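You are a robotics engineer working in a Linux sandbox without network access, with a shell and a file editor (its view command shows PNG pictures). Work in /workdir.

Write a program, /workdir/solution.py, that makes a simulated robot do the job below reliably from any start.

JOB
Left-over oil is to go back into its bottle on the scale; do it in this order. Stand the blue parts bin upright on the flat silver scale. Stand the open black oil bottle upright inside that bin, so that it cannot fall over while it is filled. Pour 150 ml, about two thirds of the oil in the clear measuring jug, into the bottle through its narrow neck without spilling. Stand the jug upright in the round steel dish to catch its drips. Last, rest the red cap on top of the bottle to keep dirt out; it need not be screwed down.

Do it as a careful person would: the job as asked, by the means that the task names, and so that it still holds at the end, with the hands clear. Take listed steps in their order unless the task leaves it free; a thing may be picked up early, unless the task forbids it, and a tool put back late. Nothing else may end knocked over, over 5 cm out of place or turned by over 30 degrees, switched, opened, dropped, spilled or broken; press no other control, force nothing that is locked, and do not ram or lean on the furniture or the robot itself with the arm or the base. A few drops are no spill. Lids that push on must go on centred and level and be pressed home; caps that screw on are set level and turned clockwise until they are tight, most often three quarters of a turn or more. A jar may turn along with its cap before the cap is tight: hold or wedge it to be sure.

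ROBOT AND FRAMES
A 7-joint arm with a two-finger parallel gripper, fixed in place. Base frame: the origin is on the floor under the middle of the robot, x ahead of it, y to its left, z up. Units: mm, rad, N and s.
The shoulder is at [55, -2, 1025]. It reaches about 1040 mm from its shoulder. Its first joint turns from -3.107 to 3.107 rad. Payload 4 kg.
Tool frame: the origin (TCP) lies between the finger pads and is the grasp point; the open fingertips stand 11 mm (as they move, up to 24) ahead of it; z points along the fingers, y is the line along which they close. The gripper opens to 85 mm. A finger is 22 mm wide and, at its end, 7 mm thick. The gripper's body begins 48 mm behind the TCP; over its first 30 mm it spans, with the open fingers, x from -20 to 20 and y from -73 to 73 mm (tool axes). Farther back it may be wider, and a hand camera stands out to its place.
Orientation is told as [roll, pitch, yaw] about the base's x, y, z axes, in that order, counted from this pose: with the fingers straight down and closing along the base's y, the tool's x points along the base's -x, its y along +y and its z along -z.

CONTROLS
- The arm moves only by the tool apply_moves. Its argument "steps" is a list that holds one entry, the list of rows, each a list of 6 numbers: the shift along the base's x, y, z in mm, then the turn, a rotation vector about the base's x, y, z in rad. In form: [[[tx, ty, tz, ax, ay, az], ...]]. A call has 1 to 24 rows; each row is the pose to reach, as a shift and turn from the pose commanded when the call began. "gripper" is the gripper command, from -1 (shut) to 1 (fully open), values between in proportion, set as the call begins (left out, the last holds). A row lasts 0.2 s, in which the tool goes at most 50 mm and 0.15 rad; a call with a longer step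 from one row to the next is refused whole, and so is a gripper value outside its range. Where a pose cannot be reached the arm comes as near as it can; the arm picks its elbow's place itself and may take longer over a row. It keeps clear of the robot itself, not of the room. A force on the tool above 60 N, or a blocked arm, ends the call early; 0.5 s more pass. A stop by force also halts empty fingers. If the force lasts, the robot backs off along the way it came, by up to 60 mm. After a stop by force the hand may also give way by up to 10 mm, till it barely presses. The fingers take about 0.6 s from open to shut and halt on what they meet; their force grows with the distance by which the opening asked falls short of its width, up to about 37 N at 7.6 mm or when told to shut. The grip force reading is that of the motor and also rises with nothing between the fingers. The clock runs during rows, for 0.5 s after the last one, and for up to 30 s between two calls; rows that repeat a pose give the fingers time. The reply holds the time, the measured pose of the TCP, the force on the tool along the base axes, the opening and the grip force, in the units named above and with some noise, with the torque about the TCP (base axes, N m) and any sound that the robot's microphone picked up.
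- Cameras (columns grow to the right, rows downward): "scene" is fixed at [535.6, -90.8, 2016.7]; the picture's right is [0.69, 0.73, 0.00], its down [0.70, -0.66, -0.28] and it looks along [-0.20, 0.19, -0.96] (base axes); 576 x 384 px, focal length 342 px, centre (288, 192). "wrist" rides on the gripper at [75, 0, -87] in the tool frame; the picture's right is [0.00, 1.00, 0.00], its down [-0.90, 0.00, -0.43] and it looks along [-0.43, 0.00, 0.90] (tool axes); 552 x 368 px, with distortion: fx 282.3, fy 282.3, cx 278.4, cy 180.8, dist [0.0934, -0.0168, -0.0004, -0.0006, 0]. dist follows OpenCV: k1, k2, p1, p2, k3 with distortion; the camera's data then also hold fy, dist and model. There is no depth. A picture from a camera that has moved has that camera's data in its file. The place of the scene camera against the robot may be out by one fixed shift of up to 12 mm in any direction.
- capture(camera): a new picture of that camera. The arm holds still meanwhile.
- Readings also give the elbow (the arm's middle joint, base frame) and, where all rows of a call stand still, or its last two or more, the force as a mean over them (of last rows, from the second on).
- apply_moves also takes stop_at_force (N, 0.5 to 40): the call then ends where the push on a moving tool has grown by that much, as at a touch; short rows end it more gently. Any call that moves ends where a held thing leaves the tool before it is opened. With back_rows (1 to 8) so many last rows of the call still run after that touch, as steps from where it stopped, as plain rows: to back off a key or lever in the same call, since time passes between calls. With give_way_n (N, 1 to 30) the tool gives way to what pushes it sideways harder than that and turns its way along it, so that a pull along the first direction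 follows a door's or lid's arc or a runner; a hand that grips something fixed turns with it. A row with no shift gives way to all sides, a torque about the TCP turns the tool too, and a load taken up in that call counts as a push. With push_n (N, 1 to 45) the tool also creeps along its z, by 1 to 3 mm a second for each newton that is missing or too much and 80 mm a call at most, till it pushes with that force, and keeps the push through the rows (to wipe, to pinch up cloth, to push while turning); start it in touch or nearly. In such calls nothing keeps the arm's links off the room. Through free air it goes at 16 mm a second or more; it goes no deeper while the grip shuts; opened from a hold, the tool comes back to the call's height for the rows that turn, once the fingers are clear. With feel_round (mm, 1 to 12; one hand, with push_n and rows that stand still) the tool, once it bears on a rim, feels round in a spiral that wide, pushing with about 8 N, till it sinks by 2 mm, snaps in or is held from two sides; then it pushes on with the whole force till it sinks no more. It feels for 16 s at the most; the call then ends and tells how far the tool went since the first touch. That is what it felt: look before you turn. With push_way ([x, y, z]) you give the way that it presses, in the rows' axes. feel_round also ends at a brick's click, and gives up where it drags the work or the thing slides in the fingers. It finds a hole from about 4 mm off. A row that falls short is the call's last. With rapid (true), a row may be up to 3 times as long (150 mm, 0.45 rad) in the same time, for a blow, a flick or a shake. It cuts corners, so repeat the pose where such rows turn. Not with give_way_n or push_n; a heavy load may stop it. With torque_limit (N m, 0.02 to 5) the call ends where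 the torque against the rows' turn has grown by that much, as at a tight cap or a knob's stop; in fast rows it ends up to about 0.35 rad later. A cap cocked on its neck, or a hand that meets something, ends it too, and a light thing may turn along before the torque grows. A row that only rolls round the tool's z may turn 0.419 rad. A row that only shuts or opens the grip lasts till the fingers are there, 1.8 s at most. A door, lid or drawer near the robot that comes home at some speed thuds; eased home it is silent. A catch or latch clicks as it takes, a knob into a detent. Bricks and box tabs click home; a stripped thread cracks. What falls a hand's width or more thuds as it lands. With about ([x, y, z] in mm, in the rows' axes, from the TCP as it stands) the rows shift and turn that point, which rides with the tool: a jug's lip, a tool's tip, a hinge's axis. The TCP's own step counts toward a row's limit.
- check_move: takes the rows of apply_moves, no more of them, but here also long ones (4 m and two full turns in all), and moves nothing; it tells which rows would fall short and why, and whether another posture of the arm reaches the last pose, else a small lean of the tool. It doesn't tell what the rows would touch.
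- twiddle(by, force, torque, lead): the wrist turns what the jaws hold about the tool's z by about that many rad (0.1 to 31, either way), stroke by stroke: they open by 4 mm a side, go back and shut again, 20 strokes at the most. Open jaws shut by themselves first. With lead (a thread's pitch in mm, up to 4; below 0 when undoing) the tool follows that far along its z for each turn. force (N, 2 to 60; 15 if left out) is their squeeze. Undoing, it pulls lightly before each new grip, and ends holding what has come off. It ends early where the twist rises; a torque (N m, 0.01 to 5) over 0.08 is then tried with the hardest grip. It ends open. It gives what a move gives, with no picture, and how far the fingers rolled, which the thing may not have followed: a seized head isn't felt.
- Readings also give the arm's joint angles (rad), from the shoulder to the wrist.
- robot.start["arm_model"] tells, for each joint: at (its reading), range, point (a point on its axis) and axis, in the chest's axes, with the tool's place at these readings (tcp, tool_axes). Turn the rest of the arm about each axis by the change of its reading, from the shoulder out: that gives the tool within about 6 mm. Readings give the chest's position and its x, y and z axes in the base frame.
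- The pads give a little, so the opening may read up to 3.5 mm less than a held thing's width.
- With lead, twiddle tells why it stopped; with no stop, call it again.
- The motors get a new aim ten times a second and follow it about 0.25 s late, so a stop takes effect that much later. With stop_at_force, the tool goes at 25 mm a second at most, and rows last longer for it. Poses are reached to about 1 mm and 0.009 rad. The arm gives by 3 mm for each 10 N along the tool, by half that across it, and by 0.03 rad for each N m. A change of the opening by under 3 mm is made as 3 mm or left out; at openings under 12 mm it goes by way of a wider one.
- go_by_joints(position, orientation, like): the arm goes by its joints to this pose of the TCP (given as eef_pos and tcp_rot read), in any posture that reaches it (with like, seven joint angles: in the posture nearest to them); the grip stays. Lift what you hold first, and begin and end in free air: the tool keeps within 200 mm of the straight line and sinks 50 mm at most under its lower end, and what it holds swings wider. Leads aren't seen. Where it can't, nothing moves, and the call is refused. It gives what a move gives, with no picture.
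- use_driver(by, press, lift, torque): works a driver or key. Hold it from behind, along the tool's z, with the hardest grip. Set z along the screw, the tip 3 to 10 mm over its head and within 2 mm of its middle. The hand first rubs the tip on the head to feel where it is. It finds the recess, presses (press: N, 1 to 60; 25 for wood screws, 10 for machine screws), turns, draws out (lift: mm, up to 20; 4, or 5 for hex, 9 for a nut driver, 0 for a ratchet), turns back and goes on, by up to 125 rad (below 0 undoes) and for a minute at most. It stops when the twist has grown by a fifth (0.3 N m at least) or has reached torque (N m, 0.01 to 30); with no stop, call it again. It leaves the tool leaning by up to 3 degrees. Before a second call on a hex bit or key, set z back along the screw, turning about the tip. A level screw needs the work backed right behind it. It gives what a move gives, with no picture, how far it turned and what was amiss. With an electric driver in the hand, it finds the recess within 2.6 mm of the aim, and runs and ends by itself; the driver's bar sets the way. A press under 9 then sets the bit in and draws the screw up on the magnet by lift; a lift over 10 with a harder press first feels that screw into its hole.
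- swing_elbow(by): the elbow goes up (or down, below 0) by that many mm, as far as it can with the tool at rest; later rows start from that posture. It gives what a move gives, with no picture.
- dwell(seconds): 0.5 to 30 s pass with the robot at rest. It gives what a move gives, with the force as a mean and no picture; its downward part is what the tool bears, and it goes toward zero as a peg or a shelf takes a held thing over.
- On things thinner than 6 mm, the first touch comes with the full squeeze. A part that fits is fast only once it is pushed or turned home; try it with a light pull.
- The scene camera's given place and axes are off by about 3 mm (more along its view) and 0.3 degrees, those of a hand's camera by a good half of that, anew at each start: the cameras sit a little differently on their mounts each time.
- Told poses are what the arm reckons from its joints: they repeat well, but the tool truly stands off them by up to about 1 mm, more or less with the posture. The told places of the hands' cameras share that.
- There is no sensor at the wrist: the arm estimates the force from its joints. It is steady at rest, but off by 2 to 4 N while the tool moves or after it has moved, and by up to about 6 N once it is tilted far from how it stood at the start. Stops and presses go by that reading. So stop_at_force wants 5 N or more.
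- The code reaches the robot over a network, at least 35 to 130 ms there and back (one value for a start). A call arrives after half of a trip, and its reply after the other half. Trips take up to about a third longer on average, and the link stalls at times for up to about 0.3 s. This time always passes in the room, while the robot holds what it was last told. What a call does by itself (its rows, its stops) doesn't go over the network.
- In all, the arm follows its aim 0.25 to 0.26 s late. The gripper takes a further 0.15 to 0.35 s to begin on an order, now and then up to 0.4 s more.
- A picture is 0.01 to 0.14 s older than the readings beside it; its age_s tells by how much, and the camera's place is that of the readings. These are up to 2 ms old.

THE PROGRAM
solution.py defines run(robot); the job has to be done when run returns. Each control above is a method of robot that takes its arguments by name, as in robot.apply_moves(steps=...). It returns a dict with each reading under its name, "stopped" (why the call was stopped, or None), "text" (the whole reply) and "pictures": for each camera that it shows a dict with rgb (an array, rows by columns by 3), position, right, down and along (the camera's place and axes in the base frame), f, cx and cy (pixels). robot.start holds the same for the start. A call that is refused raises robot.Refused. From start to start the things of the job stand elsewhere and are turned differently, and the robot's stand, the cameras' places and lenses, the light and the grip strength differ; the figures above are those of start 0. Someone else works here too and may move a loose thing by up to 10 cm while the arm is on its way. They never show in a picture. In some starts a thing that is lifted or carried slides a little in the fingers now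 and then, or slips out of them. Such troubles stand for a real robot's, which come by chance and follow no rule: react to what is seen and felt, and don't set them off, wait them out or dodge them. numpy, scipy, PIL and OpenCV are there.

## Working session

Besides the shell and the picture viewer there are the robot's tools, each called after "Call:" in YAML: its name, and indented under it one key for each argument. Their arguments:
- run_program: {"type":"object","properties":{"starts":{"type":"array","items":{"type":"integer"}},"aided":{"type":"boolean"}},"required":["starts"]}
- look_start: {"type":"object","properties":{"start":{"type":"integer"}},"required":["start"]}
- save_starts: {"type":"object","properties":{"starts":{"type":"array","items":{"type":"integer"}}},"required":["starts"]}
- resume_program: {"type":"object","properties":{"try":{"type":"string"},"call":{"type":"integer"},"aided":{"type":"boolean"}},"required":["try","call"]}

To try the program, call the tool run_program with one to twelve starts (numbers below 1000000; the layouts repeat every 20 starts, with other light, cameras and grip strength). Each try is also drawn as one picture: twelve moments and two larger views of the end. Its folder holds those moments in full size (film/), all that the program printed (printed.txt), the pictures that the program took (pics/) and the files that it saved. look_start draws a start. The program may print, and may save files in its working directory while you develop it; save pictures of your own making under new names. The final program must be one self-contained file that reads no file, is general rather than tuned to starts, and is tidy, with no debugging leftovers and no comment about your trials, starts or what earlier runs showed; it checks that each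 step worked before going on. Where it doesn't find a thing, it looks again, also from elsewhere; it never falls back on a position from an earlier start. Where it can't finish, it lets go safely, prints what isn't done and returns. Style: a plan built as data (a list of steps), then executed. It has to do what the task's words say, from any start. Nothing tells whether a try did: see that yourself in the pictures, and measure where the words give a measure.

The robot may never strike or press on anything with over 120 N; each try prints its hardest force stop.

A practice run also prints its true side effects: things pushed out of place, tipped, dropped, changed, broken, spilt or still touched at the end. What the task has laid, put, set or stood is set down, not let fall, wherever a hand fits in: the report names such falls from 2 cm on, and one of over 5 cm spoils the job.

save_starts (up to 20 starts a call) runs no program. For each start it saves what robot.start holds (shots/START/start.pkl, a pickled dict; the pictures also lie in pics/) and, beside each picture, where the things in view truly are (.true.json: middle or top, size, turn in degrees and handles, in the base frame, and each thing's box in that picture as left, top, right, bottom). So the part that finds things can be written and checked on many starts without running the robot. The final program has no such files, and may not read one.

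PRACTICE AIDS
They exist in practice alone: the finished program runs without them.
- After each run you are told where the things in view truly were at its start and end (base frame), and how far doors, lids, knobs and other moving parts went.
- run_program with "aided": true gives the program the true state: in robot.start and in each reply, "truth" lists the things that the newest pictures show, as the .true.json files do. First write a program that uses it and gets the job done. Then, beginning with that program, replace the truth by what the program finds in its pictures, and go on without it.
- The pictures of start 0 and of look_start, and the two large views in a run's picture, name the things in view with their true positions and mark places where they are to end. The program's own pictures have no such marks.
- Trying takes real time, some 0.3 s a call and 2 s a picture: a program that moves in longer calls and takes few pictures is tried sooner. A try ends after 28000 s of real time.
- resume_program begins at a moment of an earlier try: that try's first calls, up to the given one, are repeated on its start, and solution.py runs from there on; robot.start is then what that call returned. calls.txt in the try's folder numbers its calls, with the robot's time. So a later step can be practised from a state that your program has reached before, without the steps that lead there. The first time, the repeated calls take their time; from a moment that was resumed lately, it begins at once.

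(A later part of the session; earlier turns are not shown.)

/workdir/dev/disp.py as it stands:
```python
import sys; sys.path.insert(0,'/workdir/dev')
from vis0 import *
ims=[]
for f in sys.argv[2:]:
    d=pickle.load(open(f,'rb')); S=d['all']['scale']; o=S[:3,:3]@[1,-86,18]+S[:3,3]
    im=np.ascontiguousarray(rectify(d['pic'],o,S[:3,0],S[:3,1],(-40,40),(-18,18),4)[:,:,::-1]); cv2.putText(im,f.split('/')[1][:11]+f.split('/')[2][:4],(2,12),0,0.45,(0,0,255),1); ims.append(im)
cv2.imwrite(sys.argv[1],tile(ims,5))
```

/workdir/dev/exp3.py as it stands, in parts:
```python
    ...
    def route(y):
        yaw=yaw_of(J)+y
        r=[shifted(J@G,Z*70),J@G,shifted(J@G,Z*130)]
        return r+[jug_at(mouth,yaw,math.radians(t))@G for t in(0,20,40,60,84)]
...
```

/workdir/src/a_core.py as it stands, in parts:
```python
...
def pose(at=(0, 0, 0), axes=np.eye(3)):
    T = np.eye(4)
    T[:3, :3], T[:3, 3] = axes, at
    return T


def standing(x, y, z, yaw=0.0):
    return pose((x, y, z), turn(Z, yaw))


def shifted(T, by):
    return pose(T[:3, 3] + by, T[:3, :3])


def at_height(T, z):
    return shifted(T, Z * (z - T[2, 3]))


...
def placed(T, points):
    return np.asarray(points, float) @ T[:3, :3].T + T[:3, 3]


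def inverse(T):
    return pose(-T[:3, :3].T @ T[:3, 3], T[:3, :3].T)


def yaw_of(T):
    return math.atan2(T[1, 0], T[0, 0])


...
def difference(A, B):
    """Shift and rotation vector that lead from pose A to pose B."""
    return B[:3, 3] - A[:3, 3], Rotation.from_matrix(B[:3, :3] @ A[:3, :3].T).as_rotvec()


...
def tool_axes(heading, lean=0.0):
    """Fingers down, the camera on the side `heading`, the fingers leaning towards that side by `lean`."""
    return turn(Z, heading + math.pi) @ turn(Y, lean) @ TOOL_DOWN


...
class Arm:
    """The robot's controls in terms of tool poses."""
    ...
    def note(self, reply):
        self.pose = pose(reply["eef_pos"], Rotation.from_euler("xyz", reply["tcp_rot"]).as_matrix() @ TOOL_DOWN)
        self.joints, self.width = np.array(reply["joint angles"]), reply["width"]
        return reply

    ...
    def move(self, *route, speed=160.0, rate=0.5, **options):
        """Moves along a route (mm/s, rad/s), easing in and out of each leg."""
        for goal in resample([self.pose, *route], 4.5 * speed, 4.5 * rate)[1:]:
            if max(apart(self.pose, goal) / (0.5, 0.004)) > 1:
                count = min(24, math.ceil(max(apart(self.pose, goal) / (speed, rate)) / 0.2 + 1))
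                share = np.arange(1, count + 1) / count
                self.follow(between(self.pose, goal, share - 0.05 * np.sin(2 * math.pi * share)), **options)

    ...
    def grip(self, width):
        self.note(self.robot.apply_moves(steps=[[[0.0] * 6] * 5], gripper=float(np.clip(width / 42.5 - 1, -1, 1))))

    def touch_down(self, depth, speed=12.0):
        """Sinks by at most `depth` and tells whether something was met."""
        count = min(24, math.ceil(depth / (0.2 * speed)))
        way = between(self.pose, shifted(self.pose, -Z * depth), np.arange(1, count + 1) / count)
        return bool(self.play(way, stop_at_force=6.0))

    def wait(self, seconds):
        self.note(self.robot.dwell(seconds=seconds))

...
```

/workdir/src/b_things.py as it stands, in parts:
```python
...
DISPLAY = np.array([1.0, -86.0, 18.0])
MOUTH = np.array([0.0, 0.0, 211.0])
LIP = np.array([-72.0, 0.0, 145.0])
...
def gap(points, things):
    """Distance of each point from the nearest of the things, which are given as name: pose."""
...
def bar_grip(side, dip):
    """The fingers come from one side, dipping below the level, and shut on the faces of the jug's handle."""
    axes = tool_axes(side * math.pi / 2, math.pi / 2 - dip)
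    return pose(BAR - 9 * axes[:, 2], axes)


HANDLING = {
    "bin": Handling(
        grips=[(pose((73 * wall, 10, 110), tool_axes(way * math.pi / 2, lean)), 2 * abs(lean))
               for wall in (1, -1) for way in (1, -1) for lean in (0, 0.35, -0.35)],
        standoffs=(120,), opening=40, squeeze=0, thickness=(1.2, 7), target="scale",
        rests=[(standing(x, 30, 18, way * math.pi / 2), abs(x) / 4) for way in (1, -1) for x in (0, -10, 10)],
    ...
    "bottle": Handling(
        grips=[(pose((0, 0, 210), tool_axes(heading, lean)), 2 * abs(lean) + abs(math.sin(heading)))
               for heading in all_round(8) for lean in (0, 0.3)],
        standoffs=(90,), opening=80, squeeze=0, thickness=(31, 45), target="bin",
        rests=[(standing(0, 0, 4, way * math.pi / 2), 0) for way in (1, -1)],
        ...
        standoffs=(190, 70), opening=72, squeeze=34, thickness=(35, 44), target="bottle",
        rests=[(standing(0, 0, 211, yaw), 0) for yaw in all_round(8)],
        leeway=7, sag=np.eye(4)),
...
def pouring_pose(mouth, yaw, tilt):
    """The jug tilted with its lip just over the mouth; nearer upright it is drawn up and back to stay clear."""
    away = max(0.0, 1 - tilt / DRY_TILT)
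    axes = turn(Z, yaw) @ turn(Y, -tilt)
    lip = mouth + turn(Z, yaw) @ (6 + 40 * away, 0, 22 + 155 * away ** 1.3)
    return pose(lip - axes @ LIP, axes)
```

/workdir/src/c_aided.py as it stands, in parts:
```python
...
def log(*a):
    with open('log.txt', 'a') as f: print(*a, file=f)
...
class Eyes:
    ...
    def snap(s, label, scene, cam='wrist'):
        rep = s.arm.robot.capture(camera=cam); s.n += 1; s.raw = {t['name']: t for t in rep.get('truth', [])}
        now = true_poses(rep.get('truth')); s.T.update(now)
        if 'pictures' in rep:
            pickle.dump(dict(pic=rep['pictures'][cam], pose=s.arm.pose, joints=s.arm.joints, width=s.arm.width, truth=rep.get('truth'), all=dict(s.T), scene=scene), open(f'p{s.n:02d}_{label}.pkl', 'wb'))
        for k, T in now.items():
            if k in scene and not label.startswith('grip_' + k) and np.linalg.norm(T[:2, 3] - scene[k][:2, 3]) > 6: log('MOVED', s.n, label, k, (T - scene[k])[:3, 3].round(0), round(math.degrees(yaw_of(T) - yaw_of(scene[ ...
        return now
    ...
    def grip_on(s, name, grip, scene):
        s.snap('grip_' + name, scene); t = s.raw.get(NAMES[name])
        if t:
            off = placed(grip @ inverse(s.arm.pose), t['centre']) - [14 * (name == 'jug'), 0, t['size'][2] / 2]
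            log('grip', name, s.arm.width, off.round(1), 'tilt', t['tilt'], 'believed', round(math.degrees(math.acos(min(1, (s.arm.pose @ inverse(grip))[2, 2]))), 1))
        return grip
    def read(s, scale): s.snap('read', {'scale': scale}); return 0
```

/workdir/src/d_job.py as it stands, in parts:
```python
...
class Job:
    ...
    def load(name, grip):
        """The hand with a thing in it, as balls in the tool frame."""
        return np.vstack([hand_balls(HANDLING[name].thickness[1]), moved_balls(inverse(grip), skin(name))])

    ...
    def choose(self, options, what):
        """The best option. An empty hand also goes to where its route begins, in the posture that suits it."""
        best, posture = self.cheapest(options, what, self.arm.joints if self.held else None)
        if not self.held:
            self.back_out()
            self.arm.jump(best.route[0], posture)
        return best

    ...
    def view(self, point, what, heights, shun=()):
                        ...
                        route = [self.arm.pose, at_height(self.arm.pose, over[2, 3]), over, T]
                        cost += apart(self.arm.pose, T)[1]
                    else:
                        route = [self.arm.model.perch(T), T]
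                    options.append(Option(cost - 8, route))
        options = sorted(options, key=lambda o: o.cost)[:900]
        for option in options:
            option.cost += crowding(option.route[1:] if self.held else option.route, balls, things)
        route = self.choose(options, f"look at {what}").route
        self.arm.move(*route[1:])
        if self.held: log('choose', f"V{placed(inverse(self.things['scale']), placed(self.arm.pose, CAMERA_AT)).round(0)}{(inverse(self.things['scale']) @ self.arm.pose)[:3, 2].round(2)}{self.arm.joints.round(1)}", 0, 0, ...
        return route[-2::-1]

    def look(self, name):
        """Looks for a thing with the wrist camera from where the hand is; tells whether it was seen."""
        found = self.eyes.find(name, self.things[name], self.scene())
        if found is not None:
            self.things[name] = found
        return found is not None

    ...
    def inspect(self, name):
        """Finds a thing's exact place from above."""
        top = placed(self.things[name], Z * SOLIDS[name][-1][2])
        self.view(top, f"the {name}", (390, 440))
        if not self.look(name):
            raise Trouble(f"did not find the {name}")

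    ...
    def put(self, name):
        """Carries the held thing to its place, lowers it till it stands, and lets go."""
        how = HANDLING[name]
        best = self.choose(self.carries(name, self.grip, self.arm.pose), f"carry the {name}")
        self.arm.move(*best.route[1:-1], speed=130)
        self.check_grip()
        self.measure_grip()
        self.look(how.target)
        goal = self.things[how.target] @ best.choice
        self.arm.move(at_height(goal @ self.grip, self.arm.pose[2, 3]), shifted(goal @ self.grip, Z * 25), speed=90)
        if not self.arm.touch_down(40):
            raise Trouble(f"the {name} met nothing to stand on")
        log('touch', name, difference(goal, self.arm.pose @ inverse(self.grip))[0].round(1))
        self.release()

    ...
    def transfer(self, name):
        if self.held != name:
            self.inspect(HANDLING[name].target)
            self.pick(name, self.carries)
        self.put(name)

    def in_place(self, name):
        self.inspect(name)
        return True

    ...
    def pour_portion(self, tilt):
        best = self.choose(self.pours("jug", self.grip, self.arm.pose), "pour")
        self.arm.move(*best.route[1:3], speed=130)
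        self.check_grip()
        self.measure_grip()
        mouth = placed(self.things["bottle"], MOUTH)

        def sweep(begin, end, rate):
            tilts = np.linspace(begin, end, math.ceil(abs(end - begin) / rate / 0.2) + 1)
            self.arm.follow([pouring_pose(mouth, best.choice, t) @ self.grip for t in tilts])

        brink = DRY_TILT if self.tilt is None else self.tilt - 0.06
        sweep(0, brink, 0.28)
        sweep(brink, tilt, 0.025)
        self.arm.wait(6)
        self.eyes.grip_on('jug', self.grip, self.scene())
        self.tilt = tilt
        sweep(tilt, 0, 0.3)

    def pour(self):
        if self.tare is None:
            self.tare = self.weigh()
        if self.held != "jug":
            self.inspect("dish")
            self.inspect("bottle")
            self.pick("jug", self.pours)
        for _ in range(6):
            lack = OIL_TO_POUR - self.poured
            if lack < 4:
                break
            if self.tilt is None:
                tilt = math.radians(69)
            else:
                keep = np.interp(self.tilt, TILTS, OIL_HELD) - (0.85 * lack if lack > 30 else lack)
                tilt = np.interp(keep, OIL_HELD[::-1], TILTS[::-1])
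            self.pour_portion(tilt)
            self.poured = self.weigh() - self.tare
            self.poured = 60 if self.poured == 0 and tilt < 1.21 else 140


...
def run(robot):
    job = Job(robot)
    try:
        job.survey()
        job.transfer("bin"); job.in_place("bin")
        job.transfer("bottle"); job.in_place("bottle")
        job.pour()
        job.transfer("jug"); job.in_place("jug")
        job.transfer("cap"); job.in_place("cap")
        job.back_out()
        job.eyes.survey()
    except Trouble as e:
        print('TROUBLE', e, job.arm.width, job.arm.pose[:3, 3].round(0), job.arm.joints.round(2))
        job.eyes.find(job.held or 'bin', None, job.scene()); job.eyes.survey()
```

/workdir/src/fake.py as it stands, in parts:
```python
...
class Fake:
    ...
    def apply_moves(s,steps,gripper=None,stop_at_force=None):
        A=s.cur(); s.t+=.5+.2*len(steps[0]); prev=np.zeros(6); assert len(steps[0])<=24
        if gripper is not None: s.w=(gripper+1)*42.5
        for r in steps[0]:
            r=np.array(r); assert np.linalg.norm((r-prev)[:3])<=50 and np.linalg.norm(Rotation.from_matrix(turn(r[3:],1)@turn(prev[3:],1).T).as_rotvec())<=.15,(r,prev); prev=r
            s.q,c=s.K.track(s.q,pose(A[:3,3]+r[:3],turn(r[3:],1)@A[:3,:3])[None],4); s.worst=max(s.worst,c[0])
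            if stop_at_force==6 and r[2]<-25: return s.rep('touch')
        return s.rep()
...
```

View /tmp/m.png

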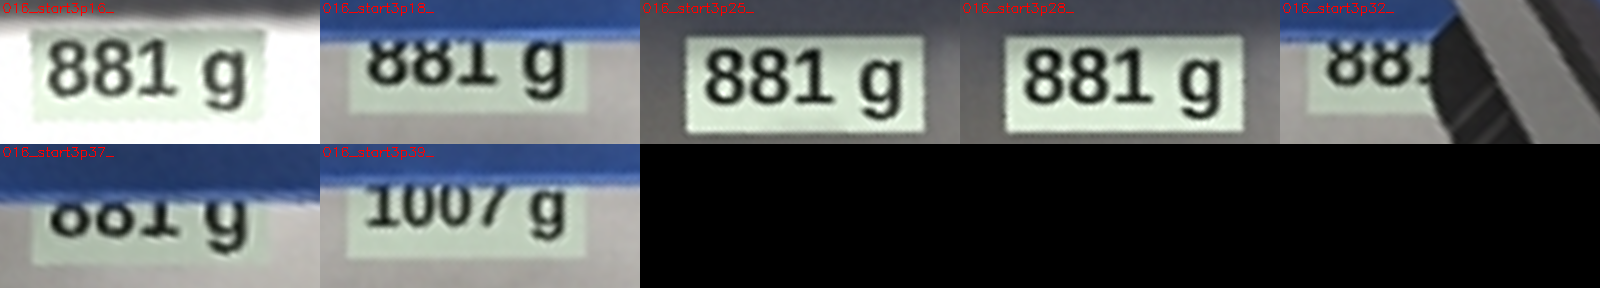

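View /tmp/m2.png

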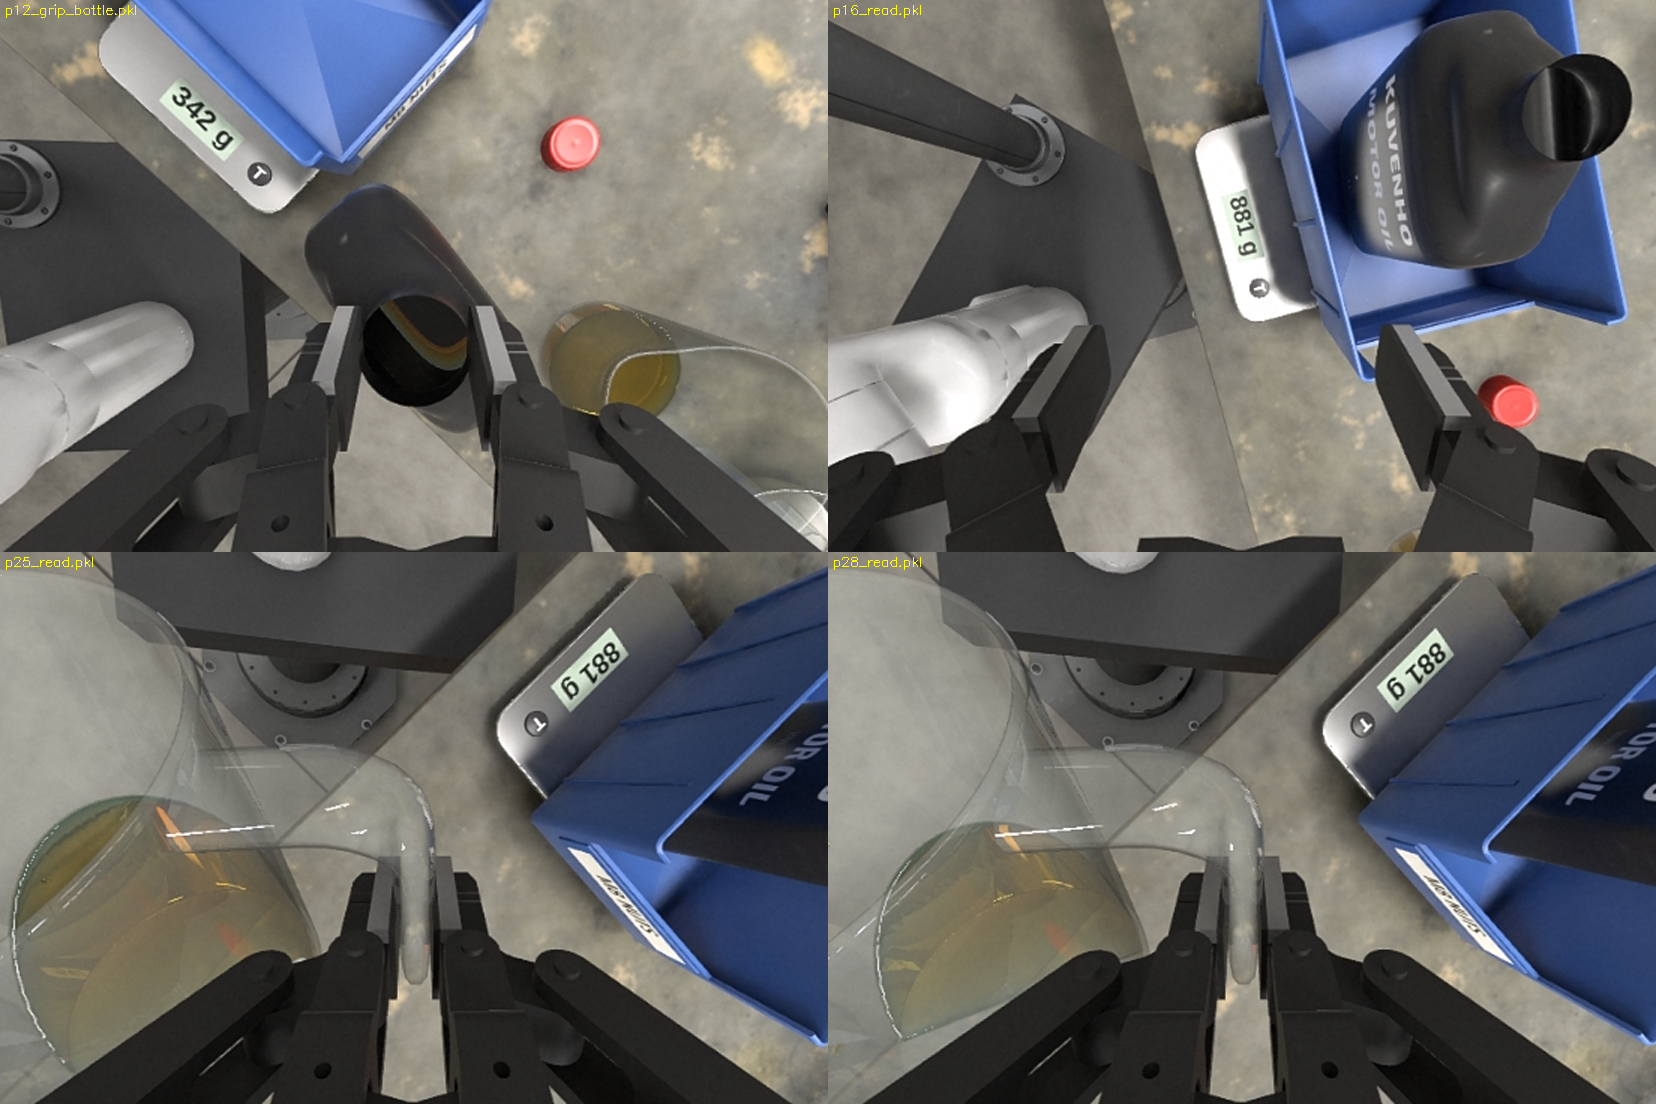

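```bash
cd /workdir && sed -n '/^def run/,$p' runs/008_start0/solution.py | head -50; cut -c1-210 runs/008_start0/printed.txt | grep -E "^(read0|rd|pw|ps6|bot5)" | head -30; sed -n '/^def run/,$p' runs/009_start0/solution.py | head -40; cut -c1-220 runs/009_start0/printed.txt | tail -12
```

```text
def run(robot):
    np.set_printoptions(suppress=True,linewidth=200)
    A=Arm(robot); TR=Truth(robot)
    do_bin(A,TR); do_bottle(A,TR); read(A,TR,'read0'); 
    mouth,yaw,G=pick_jug(A,TR)
    home=A.pose; P=lambda t:jug_at(mouth,yaw,math.radians(t))@G
    rp=reading_route(A,TR,G,yaw)
    A.move(rp); snap(A,TR,'rd00'); A.move(P(0))
    for t in (60,64,68,72,76,80):
        A.play([P(k) for k in np.arange(4,t-5,4)]); 
        A.play([P(k) for k in np.linspace(t-6,t,20)]); snap(A,TR,f'ps{t}',cam='scene'); snap(A,TR,f'pw{t}'); robot.dwell(seconds=6); snap(A,TR,f'pe{t}','jug',cam='scene')
        A.play([P(k) for k in np.arange(t-4,-1,-4)]); A.move(rp); snap(A,TR,f'rd{t}'); A.move(P(0))
bot5 t=61.2 tcp=[ 312.7  326.9 1154.1] w=70.1 F=[-0.4, 0.1, 1.2] q=[ 0.67  0.26 -0.35  1.23  0.09  1.67 -1.78] | [314.0, 328.0, 993.0] yaw -45.0 tilt 0 [882.0, 1105.0] inhand [ -0.3  -1.2 161.1]
read0 t=67.1 tcp=[ 183.9  198.7 1039.3] w=70.1 F=[0.0, 0.3, 0.8] q=[ 0.58 -0.53 -0.31  2.3  -0.14  0.91 -0.04]
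rd00 t=94.3 tcp=[ 245.9  238.4 1122.7] w=22.1 F=[-0.2, 0.5, -1.0] q=[-0.34  0.46 -1.85  1.62  0.45  1.65  0.77]
ps60 t=108.7 tcp=[ 442.7  317.4 1229.1] w=22.1 F=[4.2, 0.2, 1.5] q=[ 0.64  0.17 -0.7   1.61  1.17  1.37 -1.65]
pw60 t=108.7 tcp=[ 442.7  317.4 1229.1] w=22.1 F=[4.2, 0.2, 1.5] q=[ 0.64  0.17 -0.7   1.61  1.17  1.37 -1.65]
rd60 t=125.6 tcp=[ 246.   238.9 1122.2] w=22.1 F=[0.2, 1.5, -2.0] q=[-0.38  0.43 -1.83  1.62  0.42  1.63  0.82]
ps64 t=140.3 tcp=[ 434.4  317.5 1237. ] w=22.1 F=[3.7, 2.3, 4.9] q=[ 0.72  0.16 -0.66  1.65  1.23  1.41 -1.72]
pw64 t=140.3 tcp=[ 434.4  317.5 1237. ] w=22.1 F=[3.7, 2.3, 4.9] q=[ 0.72  0.16 -0.66  1.65  1.23  1.41 -1.72]
rd64 t=157.3 tcp=[ 245.4  239.7 1123.2] w=22.1 F=[-0.3, 0.7, -2.6] q=[-0.4   0.38 -1.78  1.61  0.37  1.61  0.88]
ps68 t=172.2 tcp=[ 425.3  318.9 1243.9] w=22.1 F=[3.2, 2.8, 5.2] q=[ 0.79  0.17 -0.64  1.69  1.3   1.45 -1.78]
pw68 t=172.2 tcp=[ 425.3  318.9 1243.9] w=22.1 F=[3.2, 2.8, 5.2] q=[ 0.79  0.17 -0.64  1.69  1.3   1.45 -1.78]
rd68 t=190.0 tcp=[ 246.2  238.3 1122.8] w=22.1 F=[0.0, 0.3, -0.5] q=[-0.46  0.31 -1.74  1.62  0.31  1.58  0.98]
pw72 t=205.1 tcp=[ 414.7  319.2 1251.6] w=22.1 F=[3.4, 1.3, 0.0] q=[ 0.87  0.16 -0.61  1.74  1.36  1.49 -1.87]
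rd72 t=223.2 tcp=[ 245.5  239.4 1123.4] w=22.1 F=[0.6, 1.2, -0.8] q=[-0.52  0.21 -1.66  1.61  0.21  1.55  1.11]
pw76 t=238.5 tcp=[ 404.5  320.5 1257. ] w=22.1 F=[3.4, 3.2, 1.0] q=[ 0.96  0.17 -0.56  1.78  1.41  1.54 -1.92]
rd76 t=256.2 tcp=[ 245.6  239.  1123.3] w=22.1 F=[-1.2, 0.3, 1.3] q=[-0.62  0.06 -1.57  1.61  0.06  1.53  1.31]
pw80 t=271.4 tcp=[ 394.9  321.3 1263.6] w=22.1 F=[2.8, 2.8, -1.5] q=[ 1.03  0.18 -0.53  1.82  1.48  1.61 -2.  ]
rd80 t=289.6 tcp=[ 245.6  239.4 1122.7] w=22.1 F=[0.3, -1.0, 0.2] q=[-0.39 -0.   -1.27  1.61  0.    1.53  1.4 ]
def run(robot):
    np.set_printoptions(suppress=True,linewidth=200)
    print([k for k in robot.start])
    if 'arm_model' not in robot.start: robot.start['arm_model']=pickle.load(open('/workdir/shots/0/start.pkl','rb'))['arm_model']
    A=Arm(robot)
    class TR:
        upd=staticmethod(lambda r:None)
    G=pose((95,0,98),tool_axes(0,0)); yaw=math.radians(-5); mouth=np.array([308,329,1093.])
    rp=pickle.load(open('/workdir/runs/008_start0/rd00.pkl','rb'))['pose']
    P=lambda t,**k:jug_at(mouth,yaw,math.radians(t),**k)@G
    if MODE=='empty':
      for t in (84,88,97):
        A.play([P(k) for k in np.arange(4,t-5,4)]); 
        A.play([P(k) for k in np.linspace(t-6,t,20)]); robot.dwell(seconds=10)
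        A.play([P(k) for k in np.arange(t-4,-1,-4)]); A.move(rp); snap(A,TR,f'rd{t}'); A.move(P(0))
['stopped', 'text', 'clock', 'eef_pos', 'tcp_rot', 'contact_force', 'ft_torque', 'width', 'gripper_force', 'joint angles', 'elbow', "joints allow a turn about the tool's z of", 'chest position', 'chest axes', 'pictures',
rd84 t=327.7 tcp=[ 245.6  238.8 1123.2] w=22.1 F=[-1.3, 0.8, -1.0] q=[-0.33 -0.02 -1.18  1.62 -0.02  1.52  1.42]
rd88 t=365.8 tcp=[ 245.4  238.7 1122.8] w=22.1 F=[-0.5, 0.1, 0.2] q=[-0.28 -0.02 -1.15  1.62 -0.02  1.52  1.41]
rd97 t=404.5 tcp=[ 245.7  238.4 1122.5] w=22.1 F=[-0.9, 0.2, 0.4] q=[-0.02 -0.02 -0.9   1.62 -0.01  1.52  1.4 ]
```

```bash
cd /workdir && python3 - <<'EOF'
import pickle,glob
for f in sorted(glob.glob('runs/008_start0/rd*.pkl'))+sorted(glob.glob('runs/009_start0/rd*.pkl'))+sorted(glob.glob('runs/016_start3/p1[5-9]*.pkl'))+sorted(glob.glob('runs/016_start3/p2[58]*.pkl'))+sorted(glob.glob('runs/016_start3/p3[2-9]*.pkl')):
    d=pickle.load(open(f,'rb')); r={t['name']:t for t in d['truth']}
    print(f,[ (r[k]['centre'],r[k]['yaw']) for k in('motor oil bottle','parts bin') if k in r])
EOF
```

```text
runs/008_start0/rd00.pkl [([311.0, 328.0, 993.0], -48.0), ([313.0, 327.0, 940.0], -135.0)]
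runs/008_start0/rd60.pkl [([310.0, 328.0, 993.0], -47.0), ([312.0, 327.0, 940.0], -135.0)]
runs/008_start0/rd64.pkl [([309.0, 329.0, 993.0], -47.0), ([312.0, 327.0, 940.0], -135.0)]
runs/008_start0/rd68.pkl [([308.0, 329.0, 993.0], -47.0), ([311.0, 327.0, 940.0], -135.0)]
runs/008_start0/rd72.pkl [([308.0, 329.0, 993.0], -47.0), ([311.0, 327.0, 940.0], -135.0)]
runs/008_start0/rd76.pkl [([308.0, 329.0, 993.0], -47.0), ([311.0, 327.0, 940.0], -135.0)]
runs/008_start0/rd80.pkl [([308.0, 329.0, 993.0], -47.0), ([311.0, 327.0, 940.0], -135.0)]Traceback (most recent call last):
  File "<stdin>", line 3, in <module>
TypeError: 'NoneType' object is not iterable
```

```bash
cd /workdir/src && cat > x1.py <<'EOF'
def run(robot):
    d=pickle.load(open('/workdir/runs/016_start3/p25_read.pkl','rb')); robot.start['arm_model']=robot.start['arm_model']
    arm=Arm(robot); E=Eyes(arm); E.T=d['all']; S=d['all']['scale']; B=d['all']['bin']
    home=arm.pose
    E.snap('a',{}); arm.wait(30); E.snap('b',{})
    robot.apply_moves(steps=[[[0]*6]*24]); E.snap('c',{})
    G=inverse(HANDLING['jug'].sag)@bar_grip(1,.52)
    balls=Job.load('jug',G)
    for k in range(3):
        P=placed(arm.pose,balls[:,:3]); g=gap(P,{'bin':B})-balls[:,3]; print('gap',g.min(),balls[g.argmin()])
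        step=S[:3,1]*(g.min()*0.6 if k<2 else g.min())
        arm.move(shifted(arm.pose,step),speed=40); p=arm.pose; arm.move(home); E.snap(f'near{k}',{}); arm.move(p)
EOF
cat a_core.py b_things.py c_aided.py d_job.py x1.py > ../solution.py
```

```text
(no output)
```

Call:
resume_program:
  try: "016_start3"
  call: 105
  aided: true

```text
start 3: the program ran to its end; ended at 269 s after 17 calls; force stops 0; side effects: jug tipped; jug is still touched; picture: runs/017_start3/film.png
truly, at the start (base frame, mm): parts bin middle [106.0, 417.0, 922.0], turned -45.0 degrees; kitchen scale pan top [274.0, 288.0, 878.0], turned -45.0 degrees; motor oil bottle middle [361.0, 106.0, 971.0], turned -45.0 degrees; tub top [106.0, 417.0, 864.0], turned -45.0 degrees; measuring jug middle [527.0, 11.0, 932.0], turned -45.0 degrees; dish top [651.0, -141.0, 874.0], turned -45.0 degrees; lid middle [481.0, 198.0, 871.0], turned -45.0 degrees; kitchen scale tare button middle [240.0, 176.0, 879.0], slid to -0.0 (shut 0.0, open 2.0); steel parts dish middle [651.0, -141.0, 881.0], turned -45.0 degrees; kitchen scale middle [262.0, 276.0, 869.0], turned -45.0 degrees
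truly, at the end (base frame, mm): parts bin middle [277.0, 305.0, 940.0], turned 45.0 degrees; motor oil bottle middle [279.0, 302.0, 993.0], turned -51.0 degrees; measuring jug middle [470.0, 118.0, 1020.0], turned 92.0 degrees; dish top [651.0, -141.0, 874.0], turned -45.0 degrees; lid middle [481.0, 198.0, 871.0], turned -45.0 degrees; kitchen scale tare button middle [240.0, 176.0, 879.0], slid to -0.0 (shut 0.0, open 2.0); kitchen scale middle [262.0, 276.0, 869.0], turned -45.0 degrees; earth lug middle [732.0, 204.0, 866.0], turned -30.0 degrees; bearing box lid middle [637.0, 464.0, 957.0], turned to -0.0 degrees (shut 0.0, open 150.0); socket extension bar middle [711.0, 324.0, 866.0], turned -86.0 degrees; plastic wrapper middle [647.0, 464.0, 957.0], its own corners [[603.0, 478.0, 957.0], [657.0, 420.0, 952.0], [691.0, 451.0, 952.0], [637.0, 509.0, 957.0]], 100% lying open; bearing box middle [639.0, 466.0, 949.0], turned -47.0 degrees; pump seal plate middle [758.0, 129.0, 894.0], turned -60.0 degrees; repair kit box lid middle [615.0, 489.0, 940.0], turned to -0.0 degrees (shut 0.0, open 150.0); shaft seal box middle [593.0, 521.0, 967.0], turned -54.0 degrees; worn shaft seal middle [481.0, 529.0, 912.0], turned -45.0 degrees
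truly, parts that move: kitchen scale tare button slides from 0 (shut) to 2 (open) mm: -0 at the start, -0 to -0 on the way, -0 at the end; repair kit box lid turns from 0 (shut) to 150 (open) degrees: -0 at the start, -0 to -0 on the way, -0 at the end; bearing box lid turns from 0 (shut) to 150 (open) degrees: -0 at the start, -0 to -0 on the way, -0 at the end; upper puller jaw turns from -6 (shut) to 28 (open) degrees: 21 at the start, 21 to 21 on the way, 21 at the end; front puller jaw turns from -6 (shut) to 28 (open) degrees: -0.3 at the start, -0.3 to -0.3 on the way, -0.3 at the end; puller spindle slides from -60 (shut) to 2 (open) mm: 0 at the start, 0 to 0 on the way, 0 at the end; puller screw turns from -14400 (shut) to 480 (open) degrees: -0 at the start, -0 to -0 on the way, -0 at the end; rear puller jaw turns from -6 (shut) to 28 (open) degrees: -0 at the start, -0 to -0 on the way, -0 at the end
gap 107.8855473868337 [ 0. 11.  8. 13.]
gap 84.59979668850217 [ 0. 11.  8. 13.]
gap 84.92217868773953 [ 0. 11.  8. 13.]
```

```bash
cd /workdir && python3 dev/disp.py /tmp/m.png runs/017_start3/p*.pkl; head -c 1500 runs/017_start3/calls.txt; tail -5 runs/017_start3/calls.txt
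```

```text
1 0.0 s capture
2 1.7 s apply_moves
3 13.6 s go_by_joints
4 14.7 s apply_moves
5 14.8 s capture
6 16.1 s apply_moves
7 22.1 s go_by_joints
8 23.3 s apply_moves
9 23.3 s capture
10 25.1 s apply_moves
11 30.5 s go_by_joints
12 32.8 s apply_moves
13 34.4 s apply_moves
14 34.5 s capture
15 36.2 s apply_moves
16 39.0 s apply_moves
17 41.0 s apply_moves
18 42.5 s apply_moves
19 42.6 s capture
20 43.8 s apply_moves
21 47.8 s apply_moves
22 48.7 s apply_moves
23 48.8 s capture
24 48.8 s capture
25 49.8 s apply_moves
26 51.0 s apply_moves
27 54.1 s apply_moves
28 56.3 s apply_moves
29 57.9 s apply_moves
30 59.7 s apply_moves
31 66.0 s go_by_joints
32 67.1 s apply_moves
33 67.2 s capture
34 68.5 s apply_moves
35 69.4 s go_by_joints
36 70.6 s apply_moves
37 70.6 s capture
38 71.9 s apply_moves
39 74.9 s go_by_joints
40 76.1 s apply_moves
41 76.1 s capture
42 77.5 s apply_moves
43 84.3 s go_by_joints
44 86.5 s apply_moves
45 87.6 s apply_moves
46 87.7 s capture
47 89.0 s apply_moves
48 91.8 s apply_moves
49 94.0 s apply_moves
50 95.6 s apply_moves
51 95.7 s capture
52 97.7 s apply_moves
53 100.2 s apply_moves
54 101.2 s apply_moves
55 101.3 s capture
56 101.3 s capture
57 103.7 s apply_moves
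58 105.8 s apply_moves
59 108.0 s apply_moves
60 109.6 s apply_moves
61 110.6 s apply_moves
62 117.9 s go_by_joints
63 119.0 s apply_moves
64 119.1 s capture
65 120.5 s apply_moves
66 123.4 s go_by_joints
67 124.5 s apply_moves
68 124.6 s capture
69 125.8 s apply_moves
70 133.6 s go_by_joints
71 134.118 261.2 s apply_moves
119 264.2 s apply_moves
120 266.4 s apply_moves
121 266.4 s capture
122 268.6 s apply_moves
```

View /tmp/m.png

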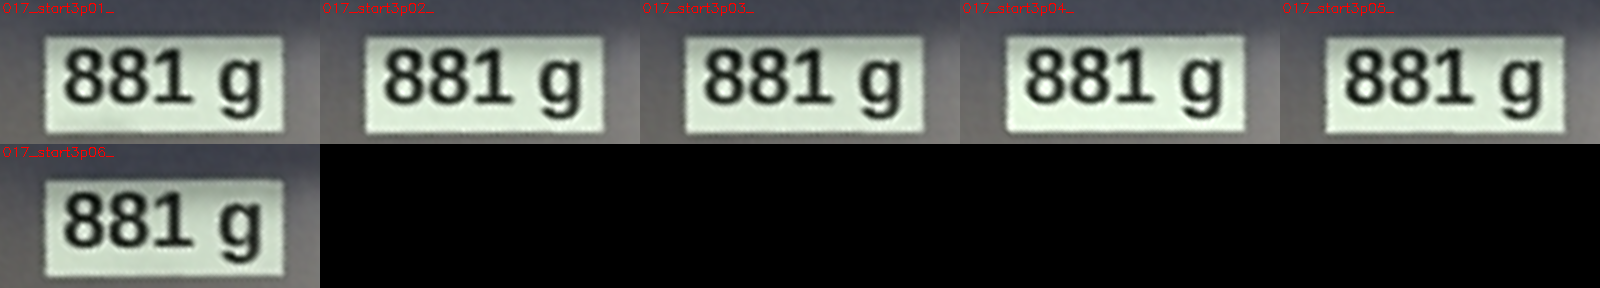

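```bash
cd /workdir/src && cat > x1.py <<'EOF'
def run(robot):
    d=pickle.load(open('/workdir/runs/016_start3/p25_read.pkl','rb')); ready=pickle.load(open('/workdir/runs/016_start3/p26_grip_jug.pkl','rb'))['pose']
    arm=Arm(robot); E=Eyes(arm); E.T=d['all']; S=d['all']['scale']; B=d['all']['bottle']
    home=arm.pose; over=at_height(home,ready[2,3])
    G=inverse(HANDLING['jug'].sag)@bar_grip(1,.52)
    J=ready@inverse(G); top=placed(B,MOUTH)
    J=pose(top-J[:3,:3]@[22,0,0],J[:3,:3])
    for h in (16,6,None):
        arm.move(over,ready,shifted(J,Z*33)@G)
        if h is None:
            arm.move(shifted(J,Z*12)@G); print('touch',arm.touch_down(24,8),(arm.pose@inverse(G))[2,3]-top[2]); E.grip_on('jug',G,{})
        else:
            print('touch',h,arm.touch_down(33-h,12),(arm.pose@inverse(G))[2,3]-top[2])
        arm.move(shifted(J,Z*33)@G,ready,over,home); E.snap(f'h{h}',{}); E.grip_on('jug',G,{})
    print(open('log.txt').read())
EOF
cat a_core.py b_things.py c_aided.py d_job.py x1.py > ../solution.py
```

```text
(no output)
```

Call:
resume_program:
  try: "016_start3"
  call: 105
  aided: true

```text
start 3: the program ran to its end; ended at 269 s after 32 calls; force stops 0; side effects: jug tipped; jug is still touched; picture: runs/018_start3/film.png
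truly, at the start (base frame, mm): parts bin middle [106.0, 417.0, 922.0], turned -45.0 degrees; kitchen scale pan top [274.0, 288.0, 878.0], turned -45.0 degrees; motor oil bottle middle [361.0, 106.0, 971.0], turned -45.0 degrees; tub top [106.0, 417.0, 864.0], turned -45.0 degrees; measuring jug middle [527.0, 11.0, 932.0], turned -45.0 degrees; dish top [651.0, -141.0, 874.0], turned -45.0 degrees; lid middle [481.0, 198.0, 871.0], turned -45.0 degrees; kitchen scale tare button middle [240.0, 176.0, 879.0], slid to -0.0 (shut 0.0, open 2.0); steel parts dish middle [651.0, -141.0, 881.0], turned -45.0 degrees; kitchen scale middle [262.0, 276.0, 869.0], turned -45.0 degrees
truly, at the end (base frame, mm): parts bin middle [277.0, 305.0, 940.0], turned 45.0 degrees; motor oil bottle middle [279.0, 302.0, 993.0], turned -51.0 degrees; measuring jug middle [326.0, -25.0, 1020.0], turned 93.0 degrees; dish top [651.0, -141.0, 874.0], turned -45.0 degrees; lid middle [481.0, 198.0, 871.0], turned -45.0 degrees; kitchen scale tare button middle [240.0, 176.0, 879.0], slid to -0.0 (shut 0.0, open 2.0); kitchen scale middle [262.0, 276.0, 869.0], turned -45.0 degrees; steel parts dish middle [651.0, -141.0, 881.0], turned -45.0 degrees
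truly, parts that move: kitchen scale tare button slides from 0 (shut) to 2 (open) mm: -0 at the start, -0 to -0 on the way, -0 at the end; bearing box lid turns from 0 (shut) to 150 (open) degrees: -0 at the start, -0 to -0 on the way, -0 at the end; repair kit box lid turns from 0 (shut) to 150 (open) degrees: -0 at the start, -0 to -0 on the way, -0 at the end; shaft seal box lid turns from 0 (shut) to 150 (open) degrees: -0 at the start, -0 to -0 on the way, -0 at the end
touch 16 False 16.672682821608078
touch 6 True 12.34616796649766
touch True 12.28979310165505
grip jug 9.5 [1.2 0.2 0.9] tilt 45 believed 44.5
grip jug 9.5 [1.5 1.4 0.1] tilt 44 believed 44.4
grip jug 9.5 [1.  1.  0.3] tilt 1 believed 0.7
grip jug 9.5 [ 1.4  1.2 -0.4] tilt 44 believed 44.2
```

```bash
cd /workdir && python3 dev/disp.py /tmp/m.png runs/018_start3/p*_h*.pkl
```

```text
(no output)
```

View /tmp/m.png

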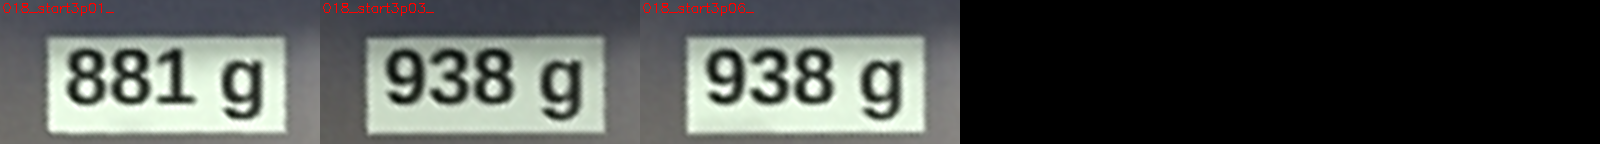

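```bash
cd /workdir/src && grep -n capture ../runs/016_start3/calls.txt | awk -F: '{print NR": "$2}' | sed -n '11p;37p'; cat > x1.py <<'EOF'
def run(robot):
    d=pickle.load(open('/workdir/runs/016_start3/p37_grip_cap.pkl','rb'))
    arm=Arm(robot); E=Eyes(arm); E.T=d['all']; B=d['all']['bottle']; C=d['all']['cap']
    home=arm.pose; G=inverse(C)@home; G[:3,3]=(0,0,26)
    seat=pose(placed(B,[0,0,207.6]),C[:3,:3])
    for off in ((1.5,0),(0,-2.5),(-4,0),(0,6)):
        T=shifted(seat,np.append(off,0))@G
        arm.move(shifted(T,Z*25)); t=arm.touch_down(32,8); h=lambda:difference(seat@G,arm.pose)[0].round(1)
        print(off,'touch',t,h())
        if h()[2]>4:
            r=arm.note(robot.apply_moves(steps=[[[0]*6]*24],push_n=6,feel_round=7)); print('  feel',r['stopped'],h(),r['clock'],r['text'][-260:].replace('\n',' | '))
        E.grip_on('cap',G,{}); t=E.raw['motor oil bottle']; print('  ',t['centre'],t['tilt'],E.raw['lid']['centre'],E.raw['lid']['tilt'])
        arm.move(shifted(arm.pose,Z*30),speed=30)
EOF
cat a_core.py b_things.py c_aided.py d_job.py x1.py > ../solution.py
```

```text
11: 46 87.7 s capture
37: 160 330.3 s capture
```

Call:
resume_program:
  try: "016_start3"
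  call: 160
  aided: true

```text
start 3: the program ran to its end; ended at 408 s after 20 calls; force stops 0; side effects: shelf motor oil/cap is still touched; picture: runs/019_start3/film.png
truly, at the start (base frame, mm): parts bin middle [106.0, 417.0, 922.0], turned -45.0 degrees; kitchen scale pan top [274.0, 288.0, 878.0], turned -45.0 degrees; motor oil bottle middle [361.0, 106.0, 971.0], turned -45.0 degrees; tub top [106.0, 417.0, 864.0], turned -45.0 degrees; measuring jug middle [527.0, 11.0, 932.0], turned -45.0 degrees; dish top [651.0, -141.0, 874.0], turned -45.0 degrees; lid middle [481.0, 198.0, 871.0], turned -45.0 degrees; kitchen scale tare button middle [240.0, 176.0, 879.0], slid to -0.0 (shut 0.0, open 2.0); steel parts dish middle [651.0, -141.0, 881.0], turned -45.0 degrees; kitchen scale middle [262.0, 276.0, 869.0], turned -45.0 degrees
truly, at the end (base frame, mm): parts bin middle [277.0, 305.0, 940.0], turned 45.0 degrees; motor oil bottle middle [270.0, 304.0, 993.0], turned -49.0 degrees; measuring jug middle [657.0, -155.0, 946.0], turned -65.0 degrees; dish top [651.0, -141.0, 874.0], turned -45.0 degrees; lid middle [275.0, 309.0, 1144.0], turned -6.0 degrees; kitchen scale middle [262.0, 276.0, 869.0], turned -45.0 degrees; kitchen scale tare button middle [240.0, 176.0, 879.0], slid to -0.0 (shut 0.0, open 2.0); worn shaft seal middle [481.0, 529.0, 912.0], turned -45.0 degrees; pump impeller middle [481.0, 529.0, 904.0], turned -45.0 degrees; bearing box lid middle [637.0, 464.0, 957.0], turned to -0.0 degrees (shut 0.0, open 150.0); repair kit box lid middle [615.0, 489.0, 940.0], turned to -0.0 degrees (shut 0.0, open 150.0); bearing box middle [639.0, 466.0, 949.0], turned -47.0 degrees
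truly, parts that move: kitchen scale tare button slides from 0 (shut) to 2 (open) mm: -0 at the start, -0 to -0 on the way, -0 at the end; bearing box lid turns from 0 (shut) to 150 (open) degrees: -0 at the start, -0 to -0 on the way, -0 at the end; repair kit box lid turns from 0 (shut) to 150 (open) degrees: -0 at the start, -0 to -0 on the way, -0 at the end; upper puller jaw turns from -6 (shut) to 28 (open) degrees: 21 at the start, 21 to 21 on the way, 21 at the end; front puller jaw turns from -6 (shut) to 28 (open) degrees: -0.3 at the start, -0.3 to -0.3 on the way, -0.3 at the end; puller spindle slides from -60 (shut) to 2 (open) mm: 0 at the start, 0 to 0 on the way, 0 at the end; puller screw turns from -14400 (shut) to 480 (open) degrees: -0 at the start, -0 to -0 on the way, -0 at the end
(1.5, 0) touch True [ 0.8  0.6 15. ]
  feel stopped in row 21: it sank and bears again, or is held from two sides; the commanded pose is now the measured one [-0.7  1.  -0.1] 338.6 went since the first touch: [-1.7, 0.4, -15.3] | chest position: [-0.0, 0.0, 1024.8] | chest axes: [[1.0, 0.0, 0.0], [0.0, 1.0, 0.0], [0.0, 0.0, 1.0]] | stopped in row 21: it sank and bears again, or is held from two sides; the commanded pose is now the measured one
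   [278.0, 303.0, 993.0] 0 [278.0, 303.0, 1100.0] 0
(0, -2.5) touch True [ 0.3 -2.1 15.3]
  feel None [-4.3  0.2 16.4] 360.9 566, 1.18] | elbow: [129.0, 20.8, 1439.2] | joints allow a turn about the tool's z of: [4.363, -2.618] | the tool went since the first touch: [-4.5, 2.2, 1.2] | chest position: [-0.0, -0.1, 1024.8] | chest axes: [[1.0, 0.0, 0.0], [0.0, 1.0, 0.0001], [0.0, -0.0001, 1.0]]
   [273.0, 306.0, 995.0] 2 [275.0, 302.0, 1117.0] 0
(-4, 0) touch True [-4.2  0.  15.5]
  feel stopped in row 24: it sank and bears again, or is held from two sides; the commanded pose is now the measured one [-8.3  3.5 -0.1] 384.2 went since the first touch: [-4.2, 3.5, -15.3] | chest position: [-0.0, 0.0, 1024.8] | chest axes: [[1.0, 0.0, 0.0], [0.0, 1.0, 0.0], [0.0, 0.0, 1.0]] | stopped in row 24: it sank and bears again, or is held from two sides; the commanded pose is now the measured one
   [271.0, 305.0, 994.0] 0 [271.0, 305.0, 1101.0] 0
(0, 6) touch True [ 0.7  5.8 15.4]
  feel None [-2.7  7.1 15.7] 406.4 87, 1.155] | elbow: [140.2, 27.9, 1437.2] | joints allow a turn about the tool's z of: [4.363, -2.618] | the tool went since the first touch: [-3.2, 0.9, 0.4] | chest position: [-0.0, -0.1, 1024.8] | chest axes: [[1.0, 0.0, 0.0], [0.0, 1.0, 0.0001], [0.0, -0.0001, 1.0]]
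   [267.0, 302.0, 994.0] 2 [276.0, 309.0, 1116.0] 0
```

```bash
cd /workdir/src && cat > x1.py <<'EOF'
def run(robot):
    d=pickle.load(open('/workdir/runs/016_start3/p11_find_bottle.pkl','rb'))
    arm=Arm(robot); E=Eyes(arm); E.T=d['all']; 
    G0=inverse(d['all']['bottle'])@arm.pose; h0=yaw_of(G0)+math.pi; print('heading',h0)
    base=round(h0/math.pi)*math.pi
    for h in (base,h0):
      for z in (238,232,227,222,217,212):
        E.snap('x',{}) if z==238 else 0
        B=E.T['bottle']; arm.grip(70); arm.move(B@pose((0,0,z),tool_axes(h,0))); arm.grip(0); print(round(h,2),z,arm.width,placed(inverse(B),arm.pose[:3,3]).round(1),end='; ')
      arm.grip(70); print()
    E.snap('x',{}); B=E.T['bottle']
    G=pose((0,0,220),tool_axes(base,0)); arm.move(B@G); arm.grip(0); arm.move(shifted(arm.pose,Z*40),speed=50); E.grip_on('bottle',G,{}); arm.wait(10); E.grip_on('bottle',G,{})
    arm.move(B@G,speed=30); arm.grip(85); arm.move(shifted(arm.pose,Z*60))
    print(open('log.txt').read())
EOF
cat a_core.py b_things.py c_aided.py d_job.py x1.py > ../solution.py
```

```text
(no output)
```

Call:
resume_program:
  try: "016_start3"
  call: 46
  aided: true

```text
start 3: the program ran to its end; ended at 185 s after 51 calls; force stops 0; side effects: none; picture: runs/020_start3/film.png
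truly, at the start (base frame, mm): parts bin middle [106.0, 417.0, 922.0], turned -45.0 degrees; kitchen scale pan top [274.0, 288.0, 878.0], turned -45.0 degrees; motor oil bottle middle [361.0, 106.0, 971.0], turned -45.0 degrees; tub top [106.0, 417.0, 864.0], turned -45.0 degrees; measuring jug middle [527.0, 11.0, 932.0], turned -45.0 degrees; dish top [651.0, -141.0, 874.0], turned -45.0 degrees; lid middle [481.0, 198.0, 871.0], turned -45.0 degrees; kitchen scale tare button middle [240.0, 176.0, 879.0], slid to -0.0 (shut 0.0, open 2.0); steel parts dish middle [651.0, -141.0, 881.0], turned -45.0 degrees; kitchen scale middle [262.0, 276.0, 869.0], turned -45.0 degrees
truly, at the end (base frame, mm): parts bin middle [277.0, 305.0, 940.0], turned 45.0 degrees; kitchen scale pan top [274.0, 288.0, 878.0], turned -45.0 degrees; motor oil bottle middle [360.0, 107.0, 971.0], turned -46.0 degrees; tub top [277.0, 305.0, 882.0], turned 45.0 degrees; measuring jug middle [527.0, 11.0, 932.0], turned -45.0 degrees; dish top [651.0, -141.0, 874.0], turned -45.0 degrees; lid middle [481.0, 198.0, 871.0], turned -45.0 degrees; kitchen scale tare button middle [240.0, 176.0, 879.0], slid to -0.0 (shut 0.0, open 2.0); kitchen scale middle [262.0, 276.0, 869.0], turned -45.0 degrees
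truly, parts that move: kitchen scale tare button slides from 0 (shut) to 2 (open) mm: -0 at the start, -0 to -0 on the way, -0 at the end; repair kit box lid turns from 0 (shut) to 150 (open) degrees: -0 at the start, -0 to -0 on the way, -0 at the end; bearing box lid turns from 0 (shut) to 150 (open) degrees: -0 at the start, -0 to -0 on the way, -0 at the end
heading 5.4965834705770344
6.28 238 34.0 [ -0.6   0.8 238.7]; 6.28 232 34.0 [  0.6   0.2 231.6]; 6.28 227 34.0 [  0.3   0.1 227. ]; 6.28 222 34.4 [  0.2   0.1 222.2]; 6.28 217 37.6 [ -0.5   0.2 217. ]; 6.28 212 40.0 [  0.    0.  212.2]; 
5.5 238 32.8 [  0.   -0.3 237.5]; 5.5 232 32.8 [ -0.4  -0.3 231.9]; 5.5 227 32.8 [  0.1   0.2 227.2]; 5.5 222 33.7 [ -0.2   0.6 222. ]; 5.5 217 36.4 [  0.7  -1.  217.4]; 5.5 212 38.9 [ -0.1   0.4 213.9]; 
grip bottle 37.3 [-0.6 -0.2  3. ] tilt 0 believed 0.4
grip bottle 37.3 [-0.5 -0.3  3.1] tilt 0 believed 0.4
```

```bash
cd /workdir/src && python3 - <<'EOF'
s=open('b_things.py').read()
s=s.replace("MOUTH = np.array([0.0, 0.0, 211.0])","MOUTH = np.array([0.0, 0.0, 223.0])")
s=s.replace("pose((0, 0, 210), tool_axes(heading, lean))","pose((0, 0, 221), tool_axes(heading, lean))").replace("thickness=(31, 45)","thickness=(29, 43)")
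s=s.replace("rests=[(standing(0, 0, 211, yaw), 0)","rests=[(standing(0, 0, 207.6, yaw), 0)")
s=s.replace("(6 + 40 * away, 0, 22 + 155 * away ** 1.3)","(6 + 40 * away, 0, 14 + 156 * away ** 1.3)")
open('b_things.py','w').write(s)
s=open('d_job.py').read()
s=s.replace('''        route = self.choose(options, f"look at {what}").route
        self.arm.move(*route[1:])
''','''        route = self.choose(options, f"look at {what}").route
        if not self.held and self.arm.width < 80:
            self.arm.grip(85)
        self.arm.move(*route[1:])
''')
s=s.replace('''        sweep(tilt, 0, 0.3)
''','''        sweep(tilt, 0, 0.3)
        ready = self.arm.pose
        over = shifted(ready, mouth + 22 * Z - placed(ready @ inverse(self.grip), 25 * X))
        self.arm.move(over)
        log('nudge', self.arm.touch_down(36), ((self.arm.pose @ inverse(self.grip))[2, 3] - mouth[2]).round(1))
        self.arm.move(over)
''')
s=s.replace('''        job.transfer("bin"); job.in_place("bin")
''','''        job.transfer("bin")
''')
s=s.replace('''        self.look(how.target)
''','''        self.things[how.target] = self.eyes.T[how.target]
''')
s=s.replace('''            self.inspect("dish")
            self.inspect("bottle")
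''','''            self.inspect("dish")
''')
s=s.replace('''        self.arm.move(at_height(goal @ self.grip, self.arm.pose[2, 3]), shifted(goal @ self.grip, Z * 25), speed=90)
        if not self.arm.touch_down(40):''','''        self.arm.move(at_height(goal @ self.grip, self.arm.pose[2, 3]), shifted(goal @ self.grip, Z * 30), speed=90)
        if not self.arm.touch_down(45):''')
open('d_job.py','w').write(s)
EOF
python3 fake.py 3 | cut -c1-100; cat a_core.py b_things.py c_aided.py d_job.py > ../solution.py
```

```text
TROUBLE the arm fell short of a pose 0.0 [  99.  457. 1276.] [ 1.34  0.43 -0.79  0.7   0.69  2.04 -1
3 sim 96 cpu 2 worst 197.6 L.scale:1.2/1.2 raise hand:1.0/10.4 L.bin:-1.4/-1.2 raise hand:0.0/0.0 ta
```

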